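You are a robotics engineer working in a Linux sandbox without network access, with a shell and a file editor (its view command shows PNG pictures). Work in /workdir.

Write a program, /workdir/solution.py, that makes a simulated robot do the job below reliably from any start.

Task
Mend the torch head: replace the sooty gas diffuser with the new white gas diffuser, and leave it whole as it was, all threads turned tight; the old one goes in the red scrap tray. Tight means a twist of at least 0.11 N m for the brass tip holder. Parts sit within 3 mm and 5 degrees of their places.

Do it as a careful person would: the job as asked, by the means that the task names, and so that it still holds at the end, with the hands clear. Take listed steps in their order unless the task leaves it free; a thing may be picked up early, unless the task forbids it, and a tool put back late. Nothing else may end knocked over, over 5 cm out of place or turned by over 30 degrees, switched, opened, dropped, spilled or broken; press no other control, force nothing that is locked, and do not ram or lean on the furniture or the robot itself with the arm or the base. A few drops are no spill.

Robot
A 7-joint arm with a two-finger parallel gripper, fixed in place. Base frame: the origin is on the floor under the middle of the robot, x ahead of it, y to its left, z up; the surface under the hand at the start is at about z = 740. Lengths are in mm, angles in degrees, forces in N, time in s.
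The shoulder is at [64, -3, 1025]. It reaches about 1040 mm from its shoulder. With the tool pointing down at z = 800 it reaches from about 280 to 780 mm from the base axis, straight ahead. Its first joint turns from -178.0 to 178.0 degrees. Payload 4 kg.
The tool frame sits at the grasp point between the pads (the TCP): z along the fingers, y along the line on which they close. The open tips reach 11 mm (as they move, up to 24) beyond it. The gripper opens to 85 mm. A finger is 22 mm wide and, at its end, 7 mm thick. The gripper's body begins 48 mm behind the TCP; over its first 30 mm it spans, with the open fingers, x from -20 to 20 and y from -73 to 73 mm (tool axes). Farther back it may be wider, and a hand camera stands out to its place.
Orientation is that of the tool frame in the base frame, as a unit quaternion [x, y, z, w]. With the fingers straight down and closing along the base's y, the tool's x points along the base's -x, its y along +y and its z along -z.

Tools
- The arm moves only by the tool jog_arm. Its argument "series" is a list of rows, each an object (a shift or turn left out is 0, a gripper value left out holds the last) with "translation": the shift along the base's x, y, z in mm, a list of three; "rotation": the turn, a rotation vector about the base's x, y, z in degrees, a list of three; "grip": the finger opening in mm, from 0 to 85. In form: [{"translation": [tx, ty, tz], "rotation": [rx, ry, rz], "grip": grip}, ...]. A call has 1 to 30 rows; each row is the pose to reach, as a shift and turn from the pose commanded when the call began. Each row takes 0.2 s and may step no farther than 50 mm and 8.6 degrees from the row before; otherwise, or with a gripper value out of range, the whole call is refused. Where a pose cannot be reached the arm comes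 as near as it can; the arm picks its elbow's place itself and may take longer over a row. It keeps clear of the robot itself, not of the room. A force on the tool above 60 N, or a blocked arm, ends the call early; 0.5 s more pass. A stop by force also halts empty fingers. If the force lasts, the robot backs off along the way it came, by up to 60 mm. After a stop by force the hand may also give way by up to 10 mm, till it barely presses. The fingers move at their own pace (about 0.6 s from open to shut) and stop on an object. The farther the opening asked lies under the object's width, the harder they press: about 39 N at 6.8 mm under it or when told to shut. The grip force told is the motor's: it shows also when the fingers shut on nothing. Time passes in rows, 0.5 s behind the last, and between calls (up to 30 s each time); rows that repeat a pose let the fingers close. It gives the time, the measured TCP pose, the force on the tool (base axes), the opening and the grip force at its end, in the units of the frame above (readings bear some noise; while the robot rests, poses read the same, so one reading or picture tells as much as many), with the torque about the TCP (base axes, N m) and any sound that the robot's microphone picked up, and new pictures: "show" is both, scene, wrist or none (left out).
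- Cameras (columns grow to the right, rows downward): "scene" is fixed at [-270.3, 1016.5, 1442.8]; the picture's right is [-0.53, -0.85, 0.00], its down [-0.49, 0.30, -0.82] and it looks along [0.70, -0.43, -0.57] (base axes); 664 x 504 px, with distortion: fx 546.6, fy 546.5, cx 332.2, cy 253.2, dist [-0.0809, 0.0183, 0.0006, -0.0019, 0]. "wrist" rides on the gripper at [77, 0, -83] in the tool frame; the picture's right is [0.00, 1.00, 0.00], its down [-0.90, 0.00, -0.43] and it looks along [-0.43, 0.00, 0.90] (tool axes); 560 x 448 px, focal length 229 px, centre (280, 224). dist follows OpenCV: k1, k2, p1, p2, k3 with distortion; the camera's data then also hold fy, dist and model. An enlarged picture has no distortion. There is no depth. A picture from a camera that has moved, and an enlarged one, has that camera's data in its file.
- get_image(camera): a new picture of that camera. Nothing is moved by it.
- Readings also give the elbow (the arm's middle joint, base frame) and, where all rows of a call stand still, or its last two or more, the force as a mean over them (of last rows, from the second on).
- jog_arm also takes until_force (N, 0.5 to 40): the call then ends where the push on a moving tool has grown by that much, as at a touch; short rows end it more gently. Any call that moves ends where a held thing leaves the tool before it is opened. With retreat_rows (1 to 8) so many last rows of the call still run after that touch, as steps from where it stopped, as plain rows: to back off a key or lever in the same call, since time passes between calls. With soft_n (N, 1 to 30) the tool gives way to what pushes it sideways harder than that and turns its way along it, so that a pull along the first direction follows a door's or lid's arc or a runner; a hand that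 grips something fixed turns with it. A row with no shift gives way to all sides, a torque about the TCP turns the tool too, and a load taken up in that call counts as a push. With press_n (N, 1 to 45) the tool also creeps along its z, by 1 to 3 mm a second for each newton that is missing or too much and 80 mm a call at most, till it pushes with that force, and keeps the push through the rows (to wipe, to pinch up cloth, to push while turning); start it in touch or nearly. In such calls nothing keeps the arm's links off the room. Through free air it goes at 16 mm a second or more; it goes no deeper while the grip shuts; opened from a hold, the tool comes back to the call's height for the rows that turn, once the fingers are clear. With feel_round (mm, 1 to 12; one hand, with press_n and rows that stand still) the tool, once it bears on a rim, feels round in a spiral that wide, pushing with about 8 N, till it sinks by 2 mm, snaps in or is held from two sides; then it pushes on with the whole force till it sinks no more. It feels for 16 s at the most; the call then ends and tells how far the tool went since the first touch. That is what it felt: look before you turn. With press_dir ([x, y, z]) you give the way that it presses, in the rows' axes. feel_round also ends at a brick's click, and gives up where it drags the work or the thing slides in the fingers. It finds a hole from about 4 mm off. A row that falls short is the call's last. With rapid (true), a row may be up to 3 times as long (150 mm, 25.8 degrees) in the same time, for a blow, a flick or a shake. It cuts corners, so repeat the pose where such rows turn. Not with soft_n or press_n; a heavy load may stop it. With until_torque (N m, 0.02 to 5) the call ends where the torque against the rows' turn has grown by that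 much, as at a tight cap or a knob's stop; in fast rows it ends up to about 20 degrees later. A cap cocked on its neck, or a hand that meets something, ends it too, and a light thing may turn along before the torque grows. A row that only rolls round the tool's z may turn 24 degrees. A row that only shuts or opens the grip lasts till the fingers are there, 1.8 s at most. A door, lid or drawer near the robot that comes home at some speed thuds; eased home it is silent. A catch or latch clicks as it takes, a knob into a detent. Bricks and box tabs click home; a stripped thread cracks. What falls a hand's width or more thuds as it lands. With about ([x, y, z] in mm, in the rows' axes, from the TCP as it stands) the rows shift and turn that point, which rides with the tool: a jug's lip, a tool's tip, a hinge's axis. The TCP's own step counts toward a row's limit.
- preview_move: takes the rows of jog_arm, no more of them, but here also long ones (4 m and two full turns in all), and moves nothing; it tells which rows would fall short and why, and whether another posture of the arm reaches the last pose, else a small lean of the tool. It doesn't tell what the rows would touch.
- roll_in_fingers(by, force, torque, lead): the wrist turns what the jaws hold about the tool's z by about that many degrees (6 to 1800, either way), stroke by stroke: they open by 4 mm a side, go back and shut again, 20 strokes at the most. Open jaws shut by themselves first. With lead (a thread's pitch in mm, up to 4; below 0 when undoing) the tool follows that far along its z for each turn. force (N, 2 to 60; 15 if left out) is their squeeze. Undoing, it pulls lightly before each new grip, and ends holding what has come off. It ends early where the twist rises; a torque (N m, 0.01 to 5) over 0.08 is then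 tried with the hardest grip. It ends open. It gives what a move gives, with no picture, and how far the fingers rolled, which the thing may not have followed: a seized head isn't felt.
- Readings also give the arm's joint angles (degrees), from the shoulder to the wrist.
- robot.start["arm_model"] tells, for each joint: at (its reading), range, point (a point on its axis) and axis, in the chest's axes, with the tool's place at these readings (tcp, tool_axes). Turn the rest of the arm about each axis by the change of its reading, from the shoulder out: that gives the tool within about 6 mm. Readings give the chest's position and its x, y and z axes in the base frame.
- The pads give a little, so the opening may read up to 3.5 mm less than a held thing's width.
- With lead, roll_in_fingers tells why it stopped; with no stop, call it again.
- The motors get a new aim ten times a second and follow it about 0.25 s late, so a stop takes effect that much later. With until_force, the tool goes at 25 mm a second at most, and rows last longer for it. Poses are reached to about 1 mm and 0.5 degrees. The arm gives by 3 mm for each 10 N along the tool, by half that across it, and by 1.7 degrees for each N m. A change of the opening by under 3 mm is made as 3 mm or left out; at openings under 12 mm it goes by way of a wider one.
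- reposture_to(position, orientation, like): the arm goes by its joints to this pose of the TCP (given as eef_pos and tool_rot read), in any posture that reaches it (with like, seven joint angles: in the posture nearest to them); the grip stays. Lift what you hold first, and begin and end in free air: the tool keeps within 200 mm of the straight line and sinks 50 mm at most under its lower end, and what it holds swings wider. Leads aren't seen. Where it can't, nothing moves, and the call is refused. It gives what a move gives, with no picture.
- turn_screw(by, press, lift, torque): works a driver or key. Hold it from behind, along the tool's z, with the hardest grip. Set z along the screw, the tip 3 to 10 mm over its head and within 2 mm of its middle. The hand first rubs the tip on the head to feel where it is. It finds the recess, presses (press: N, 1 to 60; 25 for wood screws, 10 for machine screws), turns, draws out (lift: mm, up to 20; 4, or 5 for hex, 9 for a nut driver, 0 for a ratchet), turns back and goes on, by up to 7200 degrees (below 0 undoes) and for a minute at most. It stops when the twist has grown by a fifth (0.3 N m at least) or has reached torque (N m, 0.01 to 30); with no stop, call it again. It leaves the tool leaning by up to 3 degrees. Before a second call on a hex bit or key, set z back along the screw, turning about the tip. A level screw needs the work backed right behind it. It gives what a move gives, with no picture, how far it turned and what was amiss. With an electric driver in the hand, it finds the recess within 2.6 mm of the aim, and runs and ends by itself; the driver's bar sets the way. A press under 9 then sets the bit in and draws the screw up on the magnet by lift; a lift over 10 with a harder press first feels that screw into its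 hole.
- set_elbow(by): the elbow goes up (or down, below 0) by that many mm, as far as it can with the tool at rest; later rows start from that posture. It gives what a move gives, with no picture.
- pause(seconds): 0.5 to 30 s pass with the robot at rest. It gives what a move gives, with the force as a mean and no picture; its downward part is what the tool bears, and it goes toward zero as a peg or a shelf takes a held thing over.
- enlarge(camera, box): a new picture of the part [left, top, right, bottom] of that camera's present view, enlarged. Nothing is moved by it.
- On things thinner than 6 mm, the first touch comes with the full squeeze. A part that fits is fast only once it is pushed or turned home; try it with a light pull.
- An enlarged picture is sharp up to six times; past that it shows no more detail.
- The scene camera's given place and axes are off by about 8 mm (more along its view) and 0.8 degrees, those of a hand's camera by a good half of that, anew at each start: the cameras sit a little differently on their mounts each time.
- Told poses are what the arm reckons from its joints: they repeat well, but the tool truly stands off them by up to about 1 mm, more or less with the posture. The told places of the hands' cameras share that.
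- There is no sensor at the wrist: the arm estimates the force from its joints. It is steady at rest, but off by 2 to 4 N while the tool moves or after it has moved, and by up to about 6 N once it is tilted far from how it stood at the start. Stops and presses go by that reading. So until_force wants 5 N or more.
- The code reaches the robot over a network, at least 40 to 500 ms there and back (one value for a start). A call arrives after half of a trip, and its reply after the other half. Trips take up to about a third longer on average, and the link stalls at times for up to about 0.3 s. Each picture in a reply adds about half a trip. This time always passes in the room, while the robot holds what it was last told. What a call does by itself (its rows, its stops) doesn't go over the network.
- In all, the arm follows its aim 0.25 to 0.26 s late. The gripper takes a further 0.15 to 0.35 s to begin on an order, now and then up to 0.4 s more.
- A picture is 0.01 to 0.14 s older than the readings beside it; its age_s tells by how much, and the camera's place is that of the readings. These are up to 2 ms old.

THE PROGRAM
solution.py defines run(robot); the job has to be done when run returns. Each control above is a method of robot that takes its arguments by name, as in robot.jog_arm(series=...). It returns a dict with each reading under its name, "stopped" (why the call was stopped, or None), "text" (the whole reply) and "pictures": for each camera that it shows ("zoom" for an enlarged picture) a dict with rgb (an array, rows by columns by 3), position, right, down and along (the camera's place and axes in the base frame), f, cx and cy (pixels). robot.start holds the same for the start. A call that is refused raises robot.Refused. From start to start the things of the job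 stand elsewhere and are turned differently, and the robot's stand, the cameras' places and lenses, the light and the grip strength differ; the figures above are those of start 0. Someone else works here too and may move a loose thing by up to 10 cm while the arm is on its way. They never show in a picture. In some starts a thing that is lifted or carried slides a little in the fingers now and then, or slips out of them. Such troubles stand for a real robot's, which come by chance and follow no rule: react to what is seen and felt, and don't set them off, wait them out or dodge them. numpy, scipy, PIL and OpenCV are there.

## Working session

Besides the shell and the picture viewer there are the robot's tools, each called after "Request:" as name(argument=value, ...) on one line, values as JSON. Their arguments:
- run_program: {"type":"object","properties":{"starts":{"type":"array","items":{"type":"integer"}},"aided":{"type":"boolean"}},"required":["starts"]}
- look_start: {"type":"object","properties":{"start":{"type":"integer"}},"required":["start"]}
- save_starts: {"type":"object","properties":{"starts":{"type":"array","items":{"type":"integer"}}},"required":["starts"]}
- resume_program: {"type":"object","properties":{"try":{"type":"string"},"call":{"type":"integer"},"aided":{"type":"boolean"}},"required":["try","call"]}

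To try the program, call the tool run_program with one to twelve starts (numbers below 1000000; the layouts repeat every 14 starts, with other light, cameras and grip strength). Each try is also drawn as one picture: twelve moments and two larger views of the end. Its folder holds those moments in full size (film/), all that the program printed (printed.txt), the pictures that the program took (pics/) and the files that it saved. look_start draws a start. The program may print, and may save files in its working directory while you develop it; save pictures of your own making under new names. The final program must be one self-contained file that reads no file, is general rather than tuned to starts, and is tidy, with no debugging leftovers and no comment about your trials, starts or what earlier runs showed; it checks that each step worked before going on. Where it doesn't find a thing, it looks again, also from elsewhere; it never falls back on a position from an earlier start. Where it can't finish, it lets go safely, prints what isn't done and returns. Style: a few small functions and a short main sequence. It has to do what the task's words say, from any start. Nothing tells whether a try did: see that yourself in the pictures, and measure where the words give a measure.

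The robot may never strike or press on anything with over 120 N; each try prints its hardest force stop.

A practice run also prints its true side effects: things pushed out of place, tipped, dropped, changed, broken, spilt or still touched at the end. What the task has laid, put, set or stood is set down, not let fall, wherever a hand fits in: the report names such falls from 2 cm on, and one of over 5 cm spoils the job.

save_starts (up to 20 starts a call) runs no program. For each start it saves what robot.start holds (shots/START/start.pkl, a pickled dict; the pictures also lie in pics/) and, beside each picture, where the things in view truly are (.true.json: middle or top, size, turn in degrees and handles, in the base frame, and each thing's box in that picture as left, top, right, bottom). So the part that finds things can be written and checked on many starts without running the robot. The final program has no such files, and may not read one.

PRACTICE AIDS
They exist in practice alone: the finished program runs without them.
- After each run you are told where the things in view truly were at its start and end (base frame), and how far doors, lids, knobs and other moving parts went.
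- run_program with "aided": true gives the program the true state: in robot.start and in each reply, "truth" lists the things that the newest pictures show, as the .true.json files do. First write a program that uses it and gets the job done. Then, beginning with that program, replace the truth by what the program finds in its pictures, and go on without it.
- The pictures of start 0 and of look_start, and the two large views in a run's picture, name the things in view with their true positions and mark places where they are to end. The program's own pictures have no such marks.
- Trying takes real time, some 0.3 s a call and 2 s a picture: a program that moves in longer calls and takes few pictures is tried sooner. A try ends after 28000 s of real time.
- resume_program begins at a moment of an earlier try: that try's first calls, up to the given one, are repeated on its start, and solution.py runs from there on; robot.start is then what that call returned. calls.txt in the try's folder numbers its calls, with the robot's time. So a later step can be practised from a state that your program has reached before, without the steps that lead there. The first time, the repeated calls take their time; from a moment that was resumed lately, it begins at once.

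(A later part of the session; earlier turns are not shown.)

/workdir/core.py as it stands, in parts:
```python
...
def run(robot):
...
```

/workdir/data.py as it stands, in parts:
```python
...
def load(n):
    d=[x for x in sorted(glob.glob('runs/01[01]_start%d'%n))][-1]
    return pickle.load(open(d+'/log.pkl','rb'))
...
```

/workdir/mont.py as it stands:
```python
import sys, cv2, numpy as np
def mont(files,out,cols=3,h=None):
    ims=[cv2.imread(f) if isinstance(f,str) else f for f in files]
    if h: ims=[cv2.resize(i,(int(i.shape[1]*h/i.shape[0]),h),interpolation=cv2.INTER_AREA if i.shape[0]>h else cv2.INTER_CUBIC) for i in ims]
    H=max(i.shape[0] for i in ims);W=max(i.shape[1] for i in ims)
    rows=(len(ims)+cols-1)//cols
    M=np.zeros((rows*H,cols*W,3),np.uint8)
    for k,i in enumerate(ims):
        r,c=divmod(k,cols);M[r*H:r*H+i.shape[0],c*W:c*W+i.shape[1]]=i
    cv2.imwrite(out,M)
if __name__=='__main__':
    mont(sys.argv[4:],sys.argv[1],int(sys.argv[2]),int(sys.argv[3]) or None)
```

Request:
run_program(starts=[3], aided=true)

```text
start 3: the program ran to its end; ended at 701 s after 246 calls; force stops 0; side effects: none; picture: runs/019_start3/film.png
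truly, at the start (base frame, mm): white gas diffuser middle [504.0, 40.0, 751.0], turned -44.0 degrees; copper gas nozzle middle [585.0, 25.0, 850.0], turned 0.0 degrees; red scrap tray top [585.0, -305.0, 743.0], turned -90.0 degrees
truly, at the end (base frame, mm): brass tip holder middle [585.0, 25.0, 866.0], turned 161.0 degrees; copper gas nozzle middle [586.0, 26.0, 850.0], turned -11.0 degrees; sooty gas diffuser middle [587.0, -305.0, 755.0], turned -3.0 degrees; red scrap tray top [585.0, -305.0, 743.0], turned -90.0 degrees; peg block middle [585.0, 305.0, 753.0], turned 90.0 degrees; red scrap tray middle [585.0, -305.0, 752.0], turned -90.0 degrees
  LOCATE 29 nozzle [584.4  24.7 850.7] ax [-0.  0.  1.] err [-0.6 -0.3  0.7] tilt 0
  LOCATE 54 nozzle [524.3 -95.7 780.8] ax [0. 0. 1.] err [-0.7  0.3  0.8] tilt 0
  LOCATE 56 tip holder [584.6  24.7 867.1] ax [0.01 0.   1.  ] err [-0.4 -0.3  1.1] tilt 0
  LOCATE 73 tip holder [542.9 165.2 762.8] ax [0. 0. 1.] err [-1.1 -0.8  0.8] tilt 0
  LOCATE 75 sooty diffuser [584.4  24.8 833.3] ax [-0.01  0.01  1.  ] err [-0.6 -0.2  0.3] tilt 0
  LOCATE 95 sooty diffuser [ 586.3 -304.7  751.8] ax [0. 0. 1.] err [-0.7  0.3 -3.2] tilt 0
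  LOCATE 99 white diffuser [503.2  39.8 751.8] ax [0. 0. 1.] err [-0.8 -0.2  0.8] tilt 0
   feel_on False
  LOCATE 121 white diffuser [465.5  84.  751.8] ax [0. 0. 1.] err [-0.5 -0.   0.8] tilt 0
   feel_on False
  LOCATE 143 white diffuser [464.4  84.3 751.8] ax [0. 0. 1.] err [-0.6  0.3  0.8] tilt 0
  LOCATE 160 white diffuser [584.4  24.7 834.5] ax [-0.01  0.01  1.  ] err [-0.6 -0.3  1.5] tilt 0
  LOCATE 163 tip holder [542.8 165.2 762.8] ax [0. 0. 1.] err [-1.2 -0.8  0.8] tilt 0
   feel_on False
  LOCATE 185 tip holder [525.6 144.5 762.8] ax [0. 0. 1.] err [-0.4 -0.5  0.8] tilt 0
  LOCATE 205 tip holder [584.3  24.8 865.4] ax [-0.01  0.    1.  ] err [-0.7 -0.2 -0.6] tilt 0
  LOCATE 228 nozzle [524.3 -96.  780.8] ax [0. 0. 1.] err [-0.7  0.   0.8] tilt 0
  LOCATE 245 nozzle [585.9  25.3 851.4] ax [0.03 0.02 1.  ] err [-0.1 -0.7  1.4] tilt 2
The torch head is mended.
calls 246 pics 77 cpu 31
```

```bash
cd /workdir && cut -c1-260 runs/019_start3/log.txt | sed -n '1,175p'
```

```text
  1 find_torch/search/leads get_image pic 2
  2    5.3 search/survey/travel/move 22 [535.6, 14.4, 1049.2] yaw -20 lean -0 F [-0.6, 0.2, 1.1] w 85.1 J [3, 23, 2, 76, -1, 81, -20] 
  3    6.7 search/survey/travel/move 4 [546.6, 27.7, 1040.6] yaw 3 lean 0 F [-0.3, 1.2, 0.9] w 85.1 J [2, 25, -2, 75, 1, 80, -1] 
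  4 find_torch/search/survey/look get_image pic 3
  5 find_torch/search/zoom enlarge pic 4
     cred True fit 0.68 col 0.53 nozzle [588.8  23.6 848.2] ax [0. 0. 1.] err [ 3.8 -1.4 -1.8] tilt 0
   loose nozzle [589.1  23.7 850. ] ax [0. 0. 1.] err [ 4.1 -1.3  0. ] tilt 0
  6    8.7 find_torch/move 3 [588.9, 23.7, 999.2] yaw 3 lean -0 F [0.1, 0.3, 0.6] w 85.1 J [1, 32, -2, 71, 1, 77, 0] 
  7 <module>/find_torch/zoom enlarge pic 5
   mount 1 [ 0.01  0.06 -0.21 -0.    0.    0.  ] [588.69  23.79 807.58] 0.0
  8   13.2 find_torch/move 17 [588.8, 23.6, 988.2] yaw -117 lean 0 F [0.8, 0.1, -0.2] w 85.1 J [17, 34, 26, 73, -14, 76, -109] 
  9 <module>/find_torch/zoom enlarge pic 6
   mount 2 [-1.12  3.74  1.28 -0.07 -0.01  0.  ] [584.22  24.76 807.37] 0.13
 10   15.8 find_torch/move 7 [582.9, 50.1, 941.9] yaw -87 lean 25 F [-0.5, 0.9, -0.5] w 85.1 J [34, 40, 27, 77, 8, 71, -102] 
 11 <module>/find_torch/zoom enlarge pic 7
   mount 3 [ 0.24  5.44 -1.77 -0.02 -0.39 -0.13] [584.22  24.79 810.87] 0.11
 12   18.1 find_torch/move 6 [584.3, 24.8, 926.5] yaw -57 lean 0 F [0.1, 1.4, -0.3] w 85.1 J [8, 35, 9, 80, -6, 65, -56] 
 13 <module>/find_torch/zoom enlarge pic 8
   mount 4 [-1.47  5.19 -1.79 -0.08  0.08  0.09] [584.27  24.72 810.92] 0.16
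 14   21.1 find_torch/move 9 [520.8, 92.1, 950.1] yaw 3 lean -0 F [0.5, 0.2, 0.0] w 85.1 J [7, 27, -6, 89, 3, 64, -11] 
 15 <module>/find_torch/zoom enlarge pic 9
   mount 5 [-1.65  5.52 -0.83  0.04  0.13  0.09] [584.33  24.71 810.87] 0.32
 16   23.2 find_torch/move 5 [528.3, -48.5, 950.4] yaw 3 lean 0 F [-0.1, 1.5, -1.3] w 85.1 J [-9, 27, -4, 90, 2, 63, 7] 
 17 <module>/find_torch/zoom enlarge pic 10
   mount 6 [-1.58  5.64 -1.05  0.11  0.07  0.03] [584.43  24.64 810.63] 0.43
 18   27.0 find_torch/move 13 [585.0, -1.0, 945.6] yaw 93 lean 25 F [0.5, 0.8, 0.9] w 85.1 J [-33, 43, -35, 75, -2, 70, 98] 
 19 <module>/find_torch/zoom enlarge pic 11
   mount 7 [-1.87  5.57 -1.44  0.06  0.12  0.07] [584.55  24.7  810.92] 0.38
 20   29.5 find_torch/move 7 [585.4, 25.5, 925.9] yaw 123 lean 0 F [0.6, -0.7, 0.2] w 85.1 J [-15, 39, -32, 79, 21, 68, 104] 
 21 <module>/find_torch/zoom enlarge pic 12
   mount 8 [-1.45  5.58 -1.32  0.07  0.01  0.02] [584.48  24.66 810.84] 0.4
 22   30.9 survey/travel/rise/shift 1 [585.0, 25.3, 934.5] yaw 123 lean 0 F [0.9, -0.3, -0.2] w 85.1 J [-15, 39, -32, 78, 21, 69, 104] 
 23   35.0 find_torch/survey/travel/move 17 [539.6, 22.6, 1040.6] yaw 2 lean -0 F [0.5, -0.4, -0.2] w 85.1 J [-1, 24, -5, 76, 2, 79, -2] 
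 24 find_torch/survey/look get_image pic 13
 25 <module>/find_tray/leads get_image pic 14
 26   37.9 find_tray/survey/travel/move 9 [542.2, -262.0, 1041.2] yaw -29 lean -0 F [-0.1, 1.7, -0.7] w 85.1 J [-25, 34, 6, 60, -4, 86, 2] 
 27 find_tray/survey/look get_image pic 15
   tray (array([ 584.80480957, -305.95651245,  744.84153255]), 89.77352905273438)
 28   40.7 locate/inspect_torch/travel/move 9 [584.3, 25.1, 934.2] yaw 3 lean 0 F [0.5, -0.3, 0.1] w 85.1 J [0, 35, -5, 80, 3, 66, -2] 
 29 locate/inspect_torch/zoom enlarge pic 16
     cred True fit 0.70 col 0.68 nozzle [584.4  24.7 850.7] ax [-0.  0.  1.] err [-0.6 -0.3  0.7] tilt 0
  LOCATE 29 nozzle [584.4  24.7 850.7] ax [-0.  0.  1.] err [-0.6 -0.3  0.7] tilt 0
 30   42.2 take_from_torch/travel/move 2 [585.0, 24.9, 935.0] yaw 2 lean 0 F [0.4, -0.1, -0.1] w 85.1 J [0, 35, -5, 79, 3, 66, -3] 
 31   43.9 take_from_torch/grip 1 [585.0, 24.9, 935.0] yaw 2 lean 0 F [0.4, -0.2, -0.2] w 41.6 J [0, 35, -5, 79, 3, 66, -3] 
 32   47.4 take_from_torch/shift 2 [584.6, 24.9, 862.3] yaw 2 lean 0 F [0.0, -0.2, 0.5] w 41.6 J [0, 40, -4, 85, 4, 55, -3] 
 33   49.3 take_from_torch/close_on/grip 1 [584.6, 25.2, 862.8] yaw 3 lean 0 F [0.1, 0.7, 0.6] w 27.5 J [0, 39, -4, 85, 4, 55, -3] 
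 34   50.7 take_from_torch/close_on/shift 4 [584.2, 24.3, 874.2] yaw 2 lean 0 F [0.1, 0.7, -2.1] w 27.5 J [0, 39, -5, 84, 3, 57, -3] ['heard: pop']
   spot [524. -96. 793.] 340
 35   52.4 park/travel/rise/shift 5 [584.0, 24.5, 961.0] yaw 2 lean 0 F [0.6, 1.1, -1.1] w 27.5 J [0, 33, -5, 77, 3, 70, -2] 
 36   54.0 park/travel/move 5 [524.4, -95.8, 961.3] yaw -20 lean 0 F [0.1, 0.9, -0.6] w 27.2 J [-11, 26, 2, 88, -1, 65, -7] 
 37   60.6 park/lower/shift 4 [524.3, -95.5, 812.7] yaw -20 lean 0 F [1.1, -1.0, -0.2] w 27.2 J [-11, 38, 2, 99, -2, 42, -7] 
 38   63.1 park/lower/shift 14 [524.8, -95.5, 792.9] yaw -20 lean 0 F [1.0, -1.2, 1.2] w 27.2 J [-11, 40, 2, 100, -2, 40, -7] ['stopped in row 10: the force on the tool changed by as much as was asked; the commanded pose now lies on the r']
 39   64.4 park/release/grip 1 [524.9, -95.5, 792.9] yaw -20 lean 0 F [1.3, -1.2, 1.1] w 41.6 J [-11, 40, 2, 100, -2, 40, -7] 
 40   66.4 park/release/rise/shift 7 [524.3, -95.5, 933.2] yaw -20 lean 0 F [0.8, 1.6, -0.9] w 41.6 J [-10, 28, 2, 91, -1, 61, -7] 
 41   67.9 search/survey/travel/move 4 [481.0, -86.7, 1040.4] yaw -11 lean 0 F [0.9, 0.5, -0.9] w 41.6 J [-12, 17, 0, 87, 0, 76, 0] 
 42 locate/search/survey/look get_image pic 17
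 43 locate/search/zoom enlarge pic 18
     cred False fit 0.31 col 0.13 nozzle [614.   54.5 736.6] ax [-1.  0.  0.] err [ 89.  150.5 -43.4] tilt 0
     cred False fit 0.29 col 0.47 nozzle [586.6  43.  786.9] ax [0. 0. 1.] err [ 61.6 139.    6.9] tilt 0
     cred False fit 0.22 col 0.10 nozzle [615.   55.2 734.5] ax [-0.99 -0.17  0.  ] err [ 90.  151.2 -45.5] tilt 0
   loose None
 44 locate/search/zoom enlarge pic 19
     cred False fit 0.58 col 0.27 nozzle [524.3 -96.  777.4] ax [0. 0. 1.] err [-0.7  0.  -2.6] tilt 0
     cred False fit 0.14 col 0.09 nozzle [ 537.8 -115.7  741. ] ax [-0.66  0.75  0.  ] err [ 12.8 -19.7 -39. ] tilt 0
     cred False fit 0.17 col 0.10 nozzle [ 535.4 -110.1  695. ] ax [-0.78  0.62  0.  ] err [ 10.4 -14.1 -85. ] tilt 0
   loose None
 45 locate/search/zoom enlarge pic 20
     cred False fit 0.24 col 0.03 nozzle [ 554.5 -292.2  746.5] ax [-0.01  1.    0.  ] err [  29.5 -196.2  -33.5] tilt 0
     cred False fit 0.31 col 0.03 nozzle [ 554.1 -301.2  731.6] ax [-0.01 -1.    0.  ] err [  29.1 -205.2  -48.4] tilt 0
     cred False fit 0.17 col 0.02 nozzle [ 555.1 -271.4  778.1] ax [0. 0. 1.] err [  30.1 -175.4   -1.9] tilt 0
   loose None
 46 locate/search/leads get_image pic 21
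 47   72.5 search/survey/travel/move 2 [512.1, -103.0, 1039.8] yaw -13 lean -0 F [0.5, 1.4, -0.5] w 41.6 J [-12, 22, 1, 80, -1, 78, 1] 
 48 locate/search/survey/look get_image pic 22
 49 locate/search/zoom enlarge pic 23
     cred False fit 0.29 col 0.46 nozzle [582.3  47.9 779.9] ax [0. 0. 1.] err [ 57.3 143.9  -0.1] tilt 0
     cred False fit 0.24 col 0.42 nozzle [583.9  63.3 754.8] ax [0.14 0.99 0.  ] err [ 58.9 159.3 -25.2] tilt 0
     cred False fit 0.24 col 0.41 nozzle [582.9  60.  761.8] ax [-0.03  1.    0.  ] err [ 57.9 156.  -18.2] tilt 0
   loose None
 50 locate/search/zoom enlarge pic 24
     cred False fit 0.46 col 0.30 nozzle [520.4 -93.3 760.6] ax [0. 0. 1.] err [ -4.6   2.7 -19.4] tilt 0
     cred False fit 0.18 col 0.11 nozzle [ 534.1 -109.   737.5] ax [-0.77  0.64  0.  ] err [  9.1 -13.  -42.5] tilt 0
     cred False fit 0.16 col 0.10 nozzle [ 529.9 -113.1  736.2] ax [-0.65  0.76  0.  ] err [  4.9 -17.1 -43.8] tilt 0
   loose None
 51 locate/search/zoom enlarge pic 25
     cred False fit 0.22 col 0.02 nozzle [ 550.5 -309.6  703.1] ax [-0.02  1.    0.  ] err [  25.5 -213.6  -76.9] tilt 0
     cred False fit 0.23 col 0.03 nozzle [ 553.2 -283.9  747.7] ax [-0.02 -1.    0.  ] err [  28.2 -187.9  -32.3] tilt 0
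     cred False fit 0.21 col 0.03 nozzle [ 555.5 -280.4  756.6] ax [-0.12 -0.99  0.  ] err [  30.5 -184.4  -23.4] tilt 0
   loose None
 52   77.6 search/survey/travel/move 5 [629.0, -46.0, 1041.9] yaw -5 lean 4 F [-0.6, 0.4, -0.2] w 41.6 J [-5, 34, -1, 61, 1, 81, 0] 
 53 locate/search/survey/look get_image pic 26
 54 locate/search/zoom enlarge pic 27
     cred True fit 0.50 col 0.49 nozzle [522.2 -96.3 776.6] ax [0. 0. 1.] err [-2.8 -0.3 -3.4] tilt 0
     cred False fit 0.28 col 0.34 nozzle [ 504.3 -102.6  764. ] ax [0.94 0.33 0.  ] err [-20.7  -6.6 -16. ] tilt 0
     cred False fit 0.25 col 0.33 nozzle [ 488.5 -108.6  761. ] ax [-0.94 -0.35  0.  ] err [-36.5 -12.6 -19. ] tilt 0
   loose nozzle [524.3 -95.7 780.8] ax [0. 0. 1.] err [-0.7  0.3  0.8] tilt 0
  LOCATE 54 nozzle [524.3 -95.7 780.8] ax [0. 0. 1.] err [-0.7  0.3  0.8] tilt 0
 55   80.6 locate/inspect_torch/travel/move 5 [583.8, 25.0, 941.6] yaw 3 lean 0 F [0.2, -1.0, 1.2] w 41.6 J [0, 34, -3, 79, 2, 67, -2] 
 56 locate/inspect_torch/zoom enlarge pic 28
     cred True fit 0.53 col 0.79 tip holder [584.6  24.7 867.1] ax [0.01 0.   1.  ] err [-0.4 -0.3  1.1] tilt 0
  LOCATE 56 tip holder [584.6  24.7 867.1] ax [0.01 0.   1.  ] err [-0.4 -0.3  1.1] tilt 0
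 57   82.2 take_from_torch/travel/move 2 [584.6, 24.1, 932.7] yaw 3 lean 0 F [1.1, -0.1, 1.0] w 41.6 J [0, 35, -3, 80, 2, 66, -1] 
 58   83.5 take_from_torch/grip 1 [584.7, 24.1, 932.8] yaw 3 lean 0 F [1.1, -0.1, 1.0] w 31.7 J [0, 35, -3, 80, 2, 66, -1] 
 59   86.5 take_from_torch/shift 2 [584.9, 24.5, 872.4] yaw 3 lean 0 F [0.7, 1.0, 0.2] w 31.7 J [1, 39, -3, 85, 2, 57, -2] 
 60  161.1 take_from_torch/<genexpr>/roll 0 [585.0, 25.1, 875.7] yaw -157 lean -0 F [0.1, 0.0, 1.0] w 26.2 J [-24, 49, -50, 83, 40, 67, 170] ['fingers rolled: -920.0', 'strokes: 6']
 61  211.3 take_from_torch/<genexpr>/roll 0 [584.3, 25.0, 882.1] yaw -157 lean -0 F [-0.2, 0.9, -0.4] w 17.6 J [-24, 48, -50, 83, 39, 67, 171] ['fingers rolled: -540.0', 'strokes: 4', 'stopped: it has come off its thread and is still held']
 62  212.2 take_from_torch/close_on/grip 1 [584.2, 25.0, 882.0] yaw -157 lean -0 F [-0.2, 0.9, -0.5] w 17.6 J [-24, 48, -50, 83, 39, 67, 171] 
 63  213.6 take_from_torch/close_on/shift 4 [583.5, 25.4, 894.4] yaw -157 lean -0 F [0.2, 1.3, 0.0] w 17.6 J [-24, 47, -51, 82, 38, 68, 171] 
   spot [544. 165. 768.] 20
 64  214.5 park/travel/rise/shift 1 [584.2, 24.6, 901.6] yaw -157 lean -0 F [0.2, 1.8, -0.1] w 17.6 J [-24, 47, -51, 82, 38, 69, 172] 
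 65  219.5 park/travel/move 22 [548.9, 148.1, 900.6] yaw 43 lean -0 F [0.5, -0.5, 0.3] w 17.6 J [10, 36, -11, 85, 8, 60, 20] 
 66  220.9 park/travel/move 4 [542.9, 165.8, 900.9] yaw 20 lean -0 F [1.0, 0.6, -0.3] w 17.6 J [16, 35, -5, 86, 4, 60, -2] 
 67  226.1 park/lower/shift 3 [543.2, 165.5, 787.4] yaw 20 lean -0 F [0.2, 0.1, 1.1] w 17.6 J [16, 45, -4, 92, 4, 44, -3] 
 68  228.6 park/lower/shift 14 [543.6, 165.6, 768.7] yaw 20 lean -0 F [0.4, 0.0, 1.0] w 17.6 J [16, 47, -4, 92, 5, 41, -3] ['stopped in row 9: the force on the tool changed by as much as was asked; the commanded pose now lies on the ro']
 69  229.8 park/release/grip 1 [543.6, 165.6, 768.7] yaw 20 lean -0 F [0.6, 0.1, 0.6] w 31.4 J [16, 47, -4, 92, 5, 41, -3] 
 70  231.9 park/release/rise/shift 7 [542.6, 165.4, 897.8] yaw 20 lean -0 F [0.9, 1.0, -0.7] w 31.4 J [16, 35, -5, 86, 4, 59, -2] 
 71  233.5 search/survey/travel/move 5 [501.8, 151.2, 1040.9] yaw 19 lean -0 F [-1.6, 1.3, -0.7] w 31.4 J [15, 22, -6, 79, 2, 78, -2] 
 72 locate/search/survey/look get_image pic 29
 73 locate/search/zoom enlarge pic 30
     cred True fit 0.57 col 0.69 tip holder [542.7 165.1 759.6] ax [0. 0. 1.] err [-1.3 -0.9 -2.4] tilt 0
     cred False fit 0.27 col 0.35 tip holder [546.8 173.3 696.2] ax [0.46 0.89 0.  ] err [  2.8   7.3 -65.8] tilt 0
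     cred False fit 0.23 col 0.23 tip holder [539.5 167.9 725.4] ax [ 0.57 -0.82  0.  ] err [ -4.5   1.9 -36.6] tilt 0
   loose tip holder [542.9 165.2 762.8] ax [0. 0. 1.] err [-1.1 -0.8  0.8] tilt 0
  LOCATE 73 tip holder [542.9 165.2 762.8] ax [0. 0. 1.] err [-1.1 -0.8  0.8] tilt 0
 74  236.8 locate/inspect_torch/travel/move 7 [584.4, 24.2, 908.2] yaw 3 lean 0 F [0.6, 1.2, -0.5] w 31.4 J [2, 36, 0, 82, 0, 62, 0] 
 75 locate/inspect_torch/zoom enlarge pic 31
     cred True fit 0.58 col 0.52 sooty diffuser [584.4  24.8 833.3] ax [-0.01  0.01  1.  ] err [-0.6 -0.2  0.3] tilt 0
  LOCATE 75 sooty diffuser [584.4  24.8 833.3] ax [-0.01  0.01  1.  ] err [-0.6 -0.2  0.3] tilt 0
   tray (array([ 584.68554688, -293.28384399,  744.84153255]), 90.61338806152344)
 76  238.4 take_from_torch/travel/move 2 [584.0, 25.3, 898.6] yaw 3 lean -0 F [0.5, 0.4, 0.3] w 31.4 J [3, 37, 0, 83, 0, 61, 0] 
 77  239.8 take_from_torch/grip 1 [584.1, 25.1, 898.1] yaw 3 lean -0 F [0.3, 0.5, 0.1] w 34.6 J [3, 37, 0, 83, 0, 61, 0] 
 78  242.4 take_from_torch/shift 2 [584.5, 24.5, 850.1] yaw 3 lean -0 F [0.5, 0.9, 0.7] w 34.6 J [3, 40, 0, 86, 0, 54, 0] 
 79  243.6 take_from_torch/close_on/grip 1 [584.4, 24.5, 850.1] yaw 3 lean -0 F [0.5, 0.8, 0.8] w 19.5 J [3, 40, 0, 86, 0, 54, 0] 
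 80  245.0 take_from_torch/close_on/shift 4 [584.5, 24.6, 862.6] yaw 3 lean -0 F [-0.1, 0.8, 0.4] w 19.5 J [3, 39, 0, 85, 0, 56, 0] 
 81  246.2 scrap/travel/rise/shift 2 [584.5, 24.4, 901.4] yaw 3 lean -0 F [-0.9, -0.3, -1.0] w 19.5 J [3, 37, 0, 82, 0, 61, 0] 
 82  248.8 scrap/travel/move 9 [585.2, -293.5, 902.0] yaw 0 lean 0 F [0.2, 1.0, -0.1] w 19.5 J [-28, 46, 2, 63, -1, 70, 30] 
 83 scrap/look get_image pic 32
   tray (array([ 586.36999512, -305.59503174,  744.84153255]), 90.19054843485355)
 84  250.1 scrap/travel/move 2 [585.9, -305.5, 901.1] yaw 0 lean -0 F [0.1, 0.3, 0.2] w 19.5 J [-30, 48, 2, 61, -1, 72, 31] 
 85 scrap/look get_image pic 33
   tray (array([ 586.02819824, -305.64920044,  744.84153255]), 90.28298845887184)
 86  255.2 scrap/lower/shift 3 [585.9, -305.5, 793.2] yaw 0 lean -0 F [1.3, 0.7, 0.3] w 19.5 J [-30, 54, 2, 67, -1, 58, 32] 
 87  257.9 scrap/lower/shift 14 [586.9, -305.2, 772.1] yaw 0 lean -0 F [0.9, -0.2, 1.9] w 19.5 J [-30, 56, 2, 68, -2, 56, 31] ['stopped in row 10: the force on the tool changed by as much as was asked; the commanded pose now lies on the r']
 88  259.0 scrap/release/grip 1 [586.9, -305.2, 772.1] yaw 0 lean -0 F [0.6, -0.1, 1.4] w 34.6 J [-30, 56, 2, 68, -2, 56, 31] 
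 89  261.0 scrap/release/rise/shift 7 [586.1, -305.0, 897.4] yaw 0 lean -0 F [-0.2, 0.4, -1.3] w 34.6 J [-30, 48, 2, 61, -1, 71, 31] 
 90  262.6 search/survey/travel/move 5 [547.4, -282.5, 1041.4] yaw -30 lean 0 F [-0.1, 0.6, 0.7] w 34.6 J [-26, 36, 9, 57, -5, 87, 3] 
 91 locate/search/survey/look get_image pic 34
 92 locate/search/zoom enlarge pic 35
     cred False fit 0.39 col 0.02 sooty diffuser [ 607.5 -376.9  695.2] ax [0.05 1.   0.  ] err [ 20.5 -71.9 -59.8] tilt 0
     cred False fit 0.40 col 0.02 sooty diffuser [ 595.3 -374.9  710.6] ax [-0.01  1.    0.  ] err [  8.3 -69.9 -44.4] tilt 0
     cred False fit 0.42 col 0.02 sooty diffuser [ 593.2 -386.5  617.3] ax [0. 1. 0.] err [   6.2  -81.5 -137.7] tilt 0
   loose None
 93 locate/search/zoom enlarge pic 36
     cred False fit 0.41 col 0.02 sooty diffuser [ 570.7 -387.8  605.4] ax [-0.01  1.    0.  ] err [ -16.3  -82.8 -149.6] tilt 0
     cred False fit 0.39 col 0.02 sooty diffuser [ 581.7 -374.7  713.1] ax [0.02 1.   0.  ] err [ -5.3 -69.7 -41.9] tilt 0
     cred False fit 0.38 col 0.02 sooty diffuser [ 592.6 -380.6  670.2] ax [-0.  1.  0.] err [  5.6 -75.6 -84.8] tilt 0
   loose None
 94 locate/search/zoom enlarge pic 37
     cred False fit 0.39 col 0.02 sooty diffuser [ 640.3 -328.8  687.1] ax [-1.  0.  0.] err [ 53.3 -23.8 -67.9] tilt 0
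     cred False fit 0.39 col 0.02 sooty diffuser [ 639.1 -313.7  713.4] ax [-1.   -0.01  0.  ] err [ 52.1  -8.7 -41.6] tilt 0
     cred False fit 0.39 col 0.02 sooty diffuser [ 639.2 -330.1  710.3] ax [-1. -0.  0.] err [ 52.2 -25.1 -44.7] tilt 0
   loose None
 95 locate/search/zoom enlarge pic 38
     cred True fit 0.53 col 0.55 sooty diffuser [ 586.  -304.5  746.4] ax [0. 0. 1.] err [-1.   0.5 -8.6] tilt 0
     cred False fit 0.34 col 0.51 sooty diffuser [ 585.  -305.3  701.8] ax [0.77 0.64 0.  ] err [ -2.   -0.3 -53.2] tilt 0
     cred False fit 0.32 col 0.44 sooty diffuser [ 587.  -307.1  714. ] ax [-0.69 -0.72  0.  ] err [  0.   -2.1 -41. ] tilt 0
   loose sooty diffuser [ 586.3 -304.7  751.8] ax [0. 0. 1.] err [-0.7  0.3 -3.2] tilt 0
  LOCATE 95 sooty diffuser [ 586.3 -304.7  751.8] ax [0. 0. 1.] err [-0.7  0.3 -3.2] tilt 0
   tray (array([ 584.96502686, -305.85974121,  744.84153255]), 89.88640594482422)
 96 locate/search/leads get_image pic 39
 97  268.8 search/survey/travel/move 10 [462.9, 44.3, 1040.7] yaw 7 lean -0 F [1.0, -0.1, 1.1] w 34.6 J [2, 15, -6, 91, 2, 75, -1] 
 98 locate/search/survey/look get_image pic 40
 99 locate/search/zoom enlarge pic 41
     cred True fit 0.69 col 0.56 white diffuser [503.2  39.8 752.6] ax [0. 0. 1.] err [-0.8 -0.2  1.6] tilt 0
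     cred False fit 0.34 col 0.37 white diffuser [503.6  35.8 715.5] ax [-0.53 -0.85  0.  ] err [ -0.4  -4.2 -35.5] tilt 0
```

```bash
cd /workdir && grep -n -B4 'feel_on ' runs/019_start3/log.txt | cut -c1-330 | grep -v '^--' | sed 's/J \[[^]]*\]//' ; cat > dv.py <<'E'
import pickle,glob,cv2,numpy as np
from mont import mont
def L(run):
    d=sorted(glob.glob('runs/%s*'%run))[0] if not run.startswith('runs') else run
    out=pickle.load(open(d+'/log.pkl','rb'))
    for e in out: e['pic']['rgb']=cv2.imdecode(e['pic']['rgb'],1)
    return out
def bgr(e): return np.ascontiguousarray(e['pic']['rgb'][...,::-1])
if __name__=='__main__':
    import sys
    l=L(sys.argv[1]); ix=[int(a) for a in sys.argv[2:]]
    mont([bgr(l[i]) for i in ix],'v/a.png',min(4,len(ix)),320 if len(ix)>2 else 448)
E
python3 dv.py 019 17 19 24 27 34 38 41 42
```

```text
190-108  287.6 take_from_bench/close_on/shift 4 [503.2, 39.8, 780.7] yaw 150 lean -0 F [0.6, -0.4, -1.3] w 18.9  
191-109  289.6 feel_on/travel/rise/shift 7 [503.0, 40.1, 901.8] yaw 150 lean -0 F [1.1, 0.5, -0.8] w 18.9  
192-110  294.3 feel_on/travel/move 20 [585.5, 25.0, 901.9] yaw 3 lean -0 F [-1.0, 0.4, 0.2] w 18.9  
193-111  298.1 push_on/feel_on/shift 17 [585.4, 25.0, 850.7] yaw 3 lean -0 F [0.8, -0.7, 1.1] w 18.9  ['stopped in row 16: the force on the tool changed by as much as was asked; the commanded pose now lies on the r']
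194:112  315.3 push_on/feel_on 2 [587.1, 25.4, 850.6] yaw 3 lean -1 F [-6.3, -0.4, 6.1] w 18.9  ['the tool went since the first touch: [1.5, 0.5, -0.2]']
195:   feel_on False
222-130  346.8 take_from_bench/close_on/shift 4 [466.0, 84.6, 781.0] yaw 30 lean 0 F [-0.2, 0.3, 0.1] w 19.5  
223-131  348.8 feel_on/travel/rise/shift 7 [465.6, 84.2, 902.7] yaw 30 lean -0 F [-0.4, 0.4, -0.8] w 19.5  
224-132  350.4 feel_on/travel/move 5 [584.9, 24.7, 901.2] yaw 3 lean -0 F [-0.7, 1.0, 0.4] w 19.5  
225-133  354.2 push_on/feel_on/shift 17 [584.7, 25.1, 851.3] yaw 3 lean -0 F [0.2, 2.0, 1.1] w 19.5  ['stopped in row 15: the force on the tool changed by as much as was asked; the commanded pose now lies on the r']
226:134  371.4 push_on/feel_on 2 [584.2, 24.2, 851.1] yaw 3 lean 1 F [1.2, 8.3, 10.2] w 19.5  ['the tool went since the first touch: [-0.7, -0.7, -0.1]']
227:   feel_on False
254-152  403.3 take_from_bench/close_on/shift 4 [464.5, 84.0, 782.0] yaw 30 lean 0 F [1.7, 1.3, -0.7] w 19.5  
255-153  405.2 feel_on/travel/rise/shift 6 [464.2, 84.0, 901.6] yaw 30 lean -0 F [0.1, -0.6, 0.4] w 19.5  
256-154  406.8 feel_on/travel/move 5 [585.3, 24.6, 901.0] yaw 3 lean 0 F [0.0, 0.1, 0.6] w 19.5  
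257-155  410.5 push_on/feel_on/shift 17 [584.5, 24.3, 851.2] yaw 3 lean 0 F [-0.1, -0.6, 2.0] w 19.5  ['stopped in row 15: the force on the tool changed by as much as was asked; the commanded pose now lies on the r']
258:156  417.1 push_on/feel_on 2 [583.2, 25.4, 850.9] yaw 3 lean 1 F [1.4, -0.9, 1.2] w 19.5  ['the tool went since the first touch: [-1.4, 0.5, 0.0]', 'stopped in row 2: it sank and bears again, or is held from two sides; the commanded pose is now the measured o']
259:   feel_on True
285-172  439.4 take_from_bench/close_on/shift 4 [544.3, 165.5, 779.7] yaw 15 lean -0 F [-0.2, 0.5, -1.0] w 17.6  
286-173  441.4 feel_on/travel/rise/shift 7 [544.0, 165.2, 901.2] yaw 15 lean -0 F [1.0, 0.6, 0.0] w 17.6  
287-174  443.1 feel_on/travel/move 5 [584.8, 24.7, 900.4] yaw 3 lean 0 F [0.4, 0.7, 0.2] w 17.6  
288-175  445.4 screw_on/feel_on/shift 10 [584.9, 25.1, 876.4] yaw 3 lean 0 F [1.1, -0.4, 1.3] w 17.6  ['stopped in row 9: the force on the tool changed by as much as was asked; the commanded pose now lies on the ro']
289:176  462.6 screw_on/feel_on 2 [585.1, 24.9, 875.4] yaw 3 lean 0 F [-7.4, 5.5, 10.1] w 17.6  ['the tool went since the first touch: [0.1, -0.1, -0.6]']
290:   feel_on False
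317-194  494.8 take_from_bench/close_on/shift 4 [525.9, 145.4, 779.5] yaw 15 lean 0 F [-0.5, 0.5, 0.2] w 17.3  
318-195  496.9 feel_on/travel/rise/shift 7 [526.5, 144.9, 901.5] yaw 15 lean 0 F [-1.1, 0.5, -0.3] w 17.3  
319-196  498.5 feel_on/travel/move 5 [584.3, 25.0, 899.9] yaw 3 lean -0 F [-0.4, -0.1, -0.6] w 17.3  
320-197  500.9 screw_on/feel_on/shift 10 [585.4, 25.0, 876.6] yaw 3 lean 0 F [-0.3, -0.1, 0.8] w 17.3  ['stopped in row 9: the force on the tool changed by as much as was asked; the commanded pose now lies on the ro']
321:198  508.6 screw_on/feel_on 2 [585.7, 25.1, 876.4] yaw 3 lean -1 F [-0.8, 0.1, 1.1] w 17.3  ['the tool went since the first touch: [0.4, 0.1, -0.2]', 'stopped in row 2: it sank and bears again, or is held from two sides; the commanded pose is now the measured o']
322:   feel_on True
415-237  671.1 take_from_bench/close_on/shift 4 [524.6, -96.0, 805.5] yaw -15 lean -0 F [-0.3, -0.3, -0.4] w 27.2  
416-238  673.3 feel_on/travel/rise/shift 8 [524.5, -95.6, 959.7] yaw -15 lean -0 F [-1.1, 0.4, -1.8] w 27.2  
417-239  675.0 feel_on/travel/move 5 [584.2, 25.3, 959.2] yaw 3 lean 0 F [-0.6, -0.4, -0.8] w 27.2  
418-240  680.6 push_on/feel_on/shift 28 [585.0, 24.5, 870.3] yaw 3 lean 0 F [0.4, -0.2, -2.9] w 26.9  ['stopped in row 25: the force on the tool changed by as much as was asked; the commanded pose now lies on the r']
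419:241  695.8 push_on/feel_on 2 [585.2, 25.9, 863.4] yaw 2 lean -1 F [-0.7, 0.9, 1.1] w 26.9  ['the tool went since the first touch: [0.4, 1.2, -5.5]', 'heard: snap', 'stopped in row 2: it sank and bears again, or is held from two sides; the commanded pose is now the measured o']
420:   feel_on True
```

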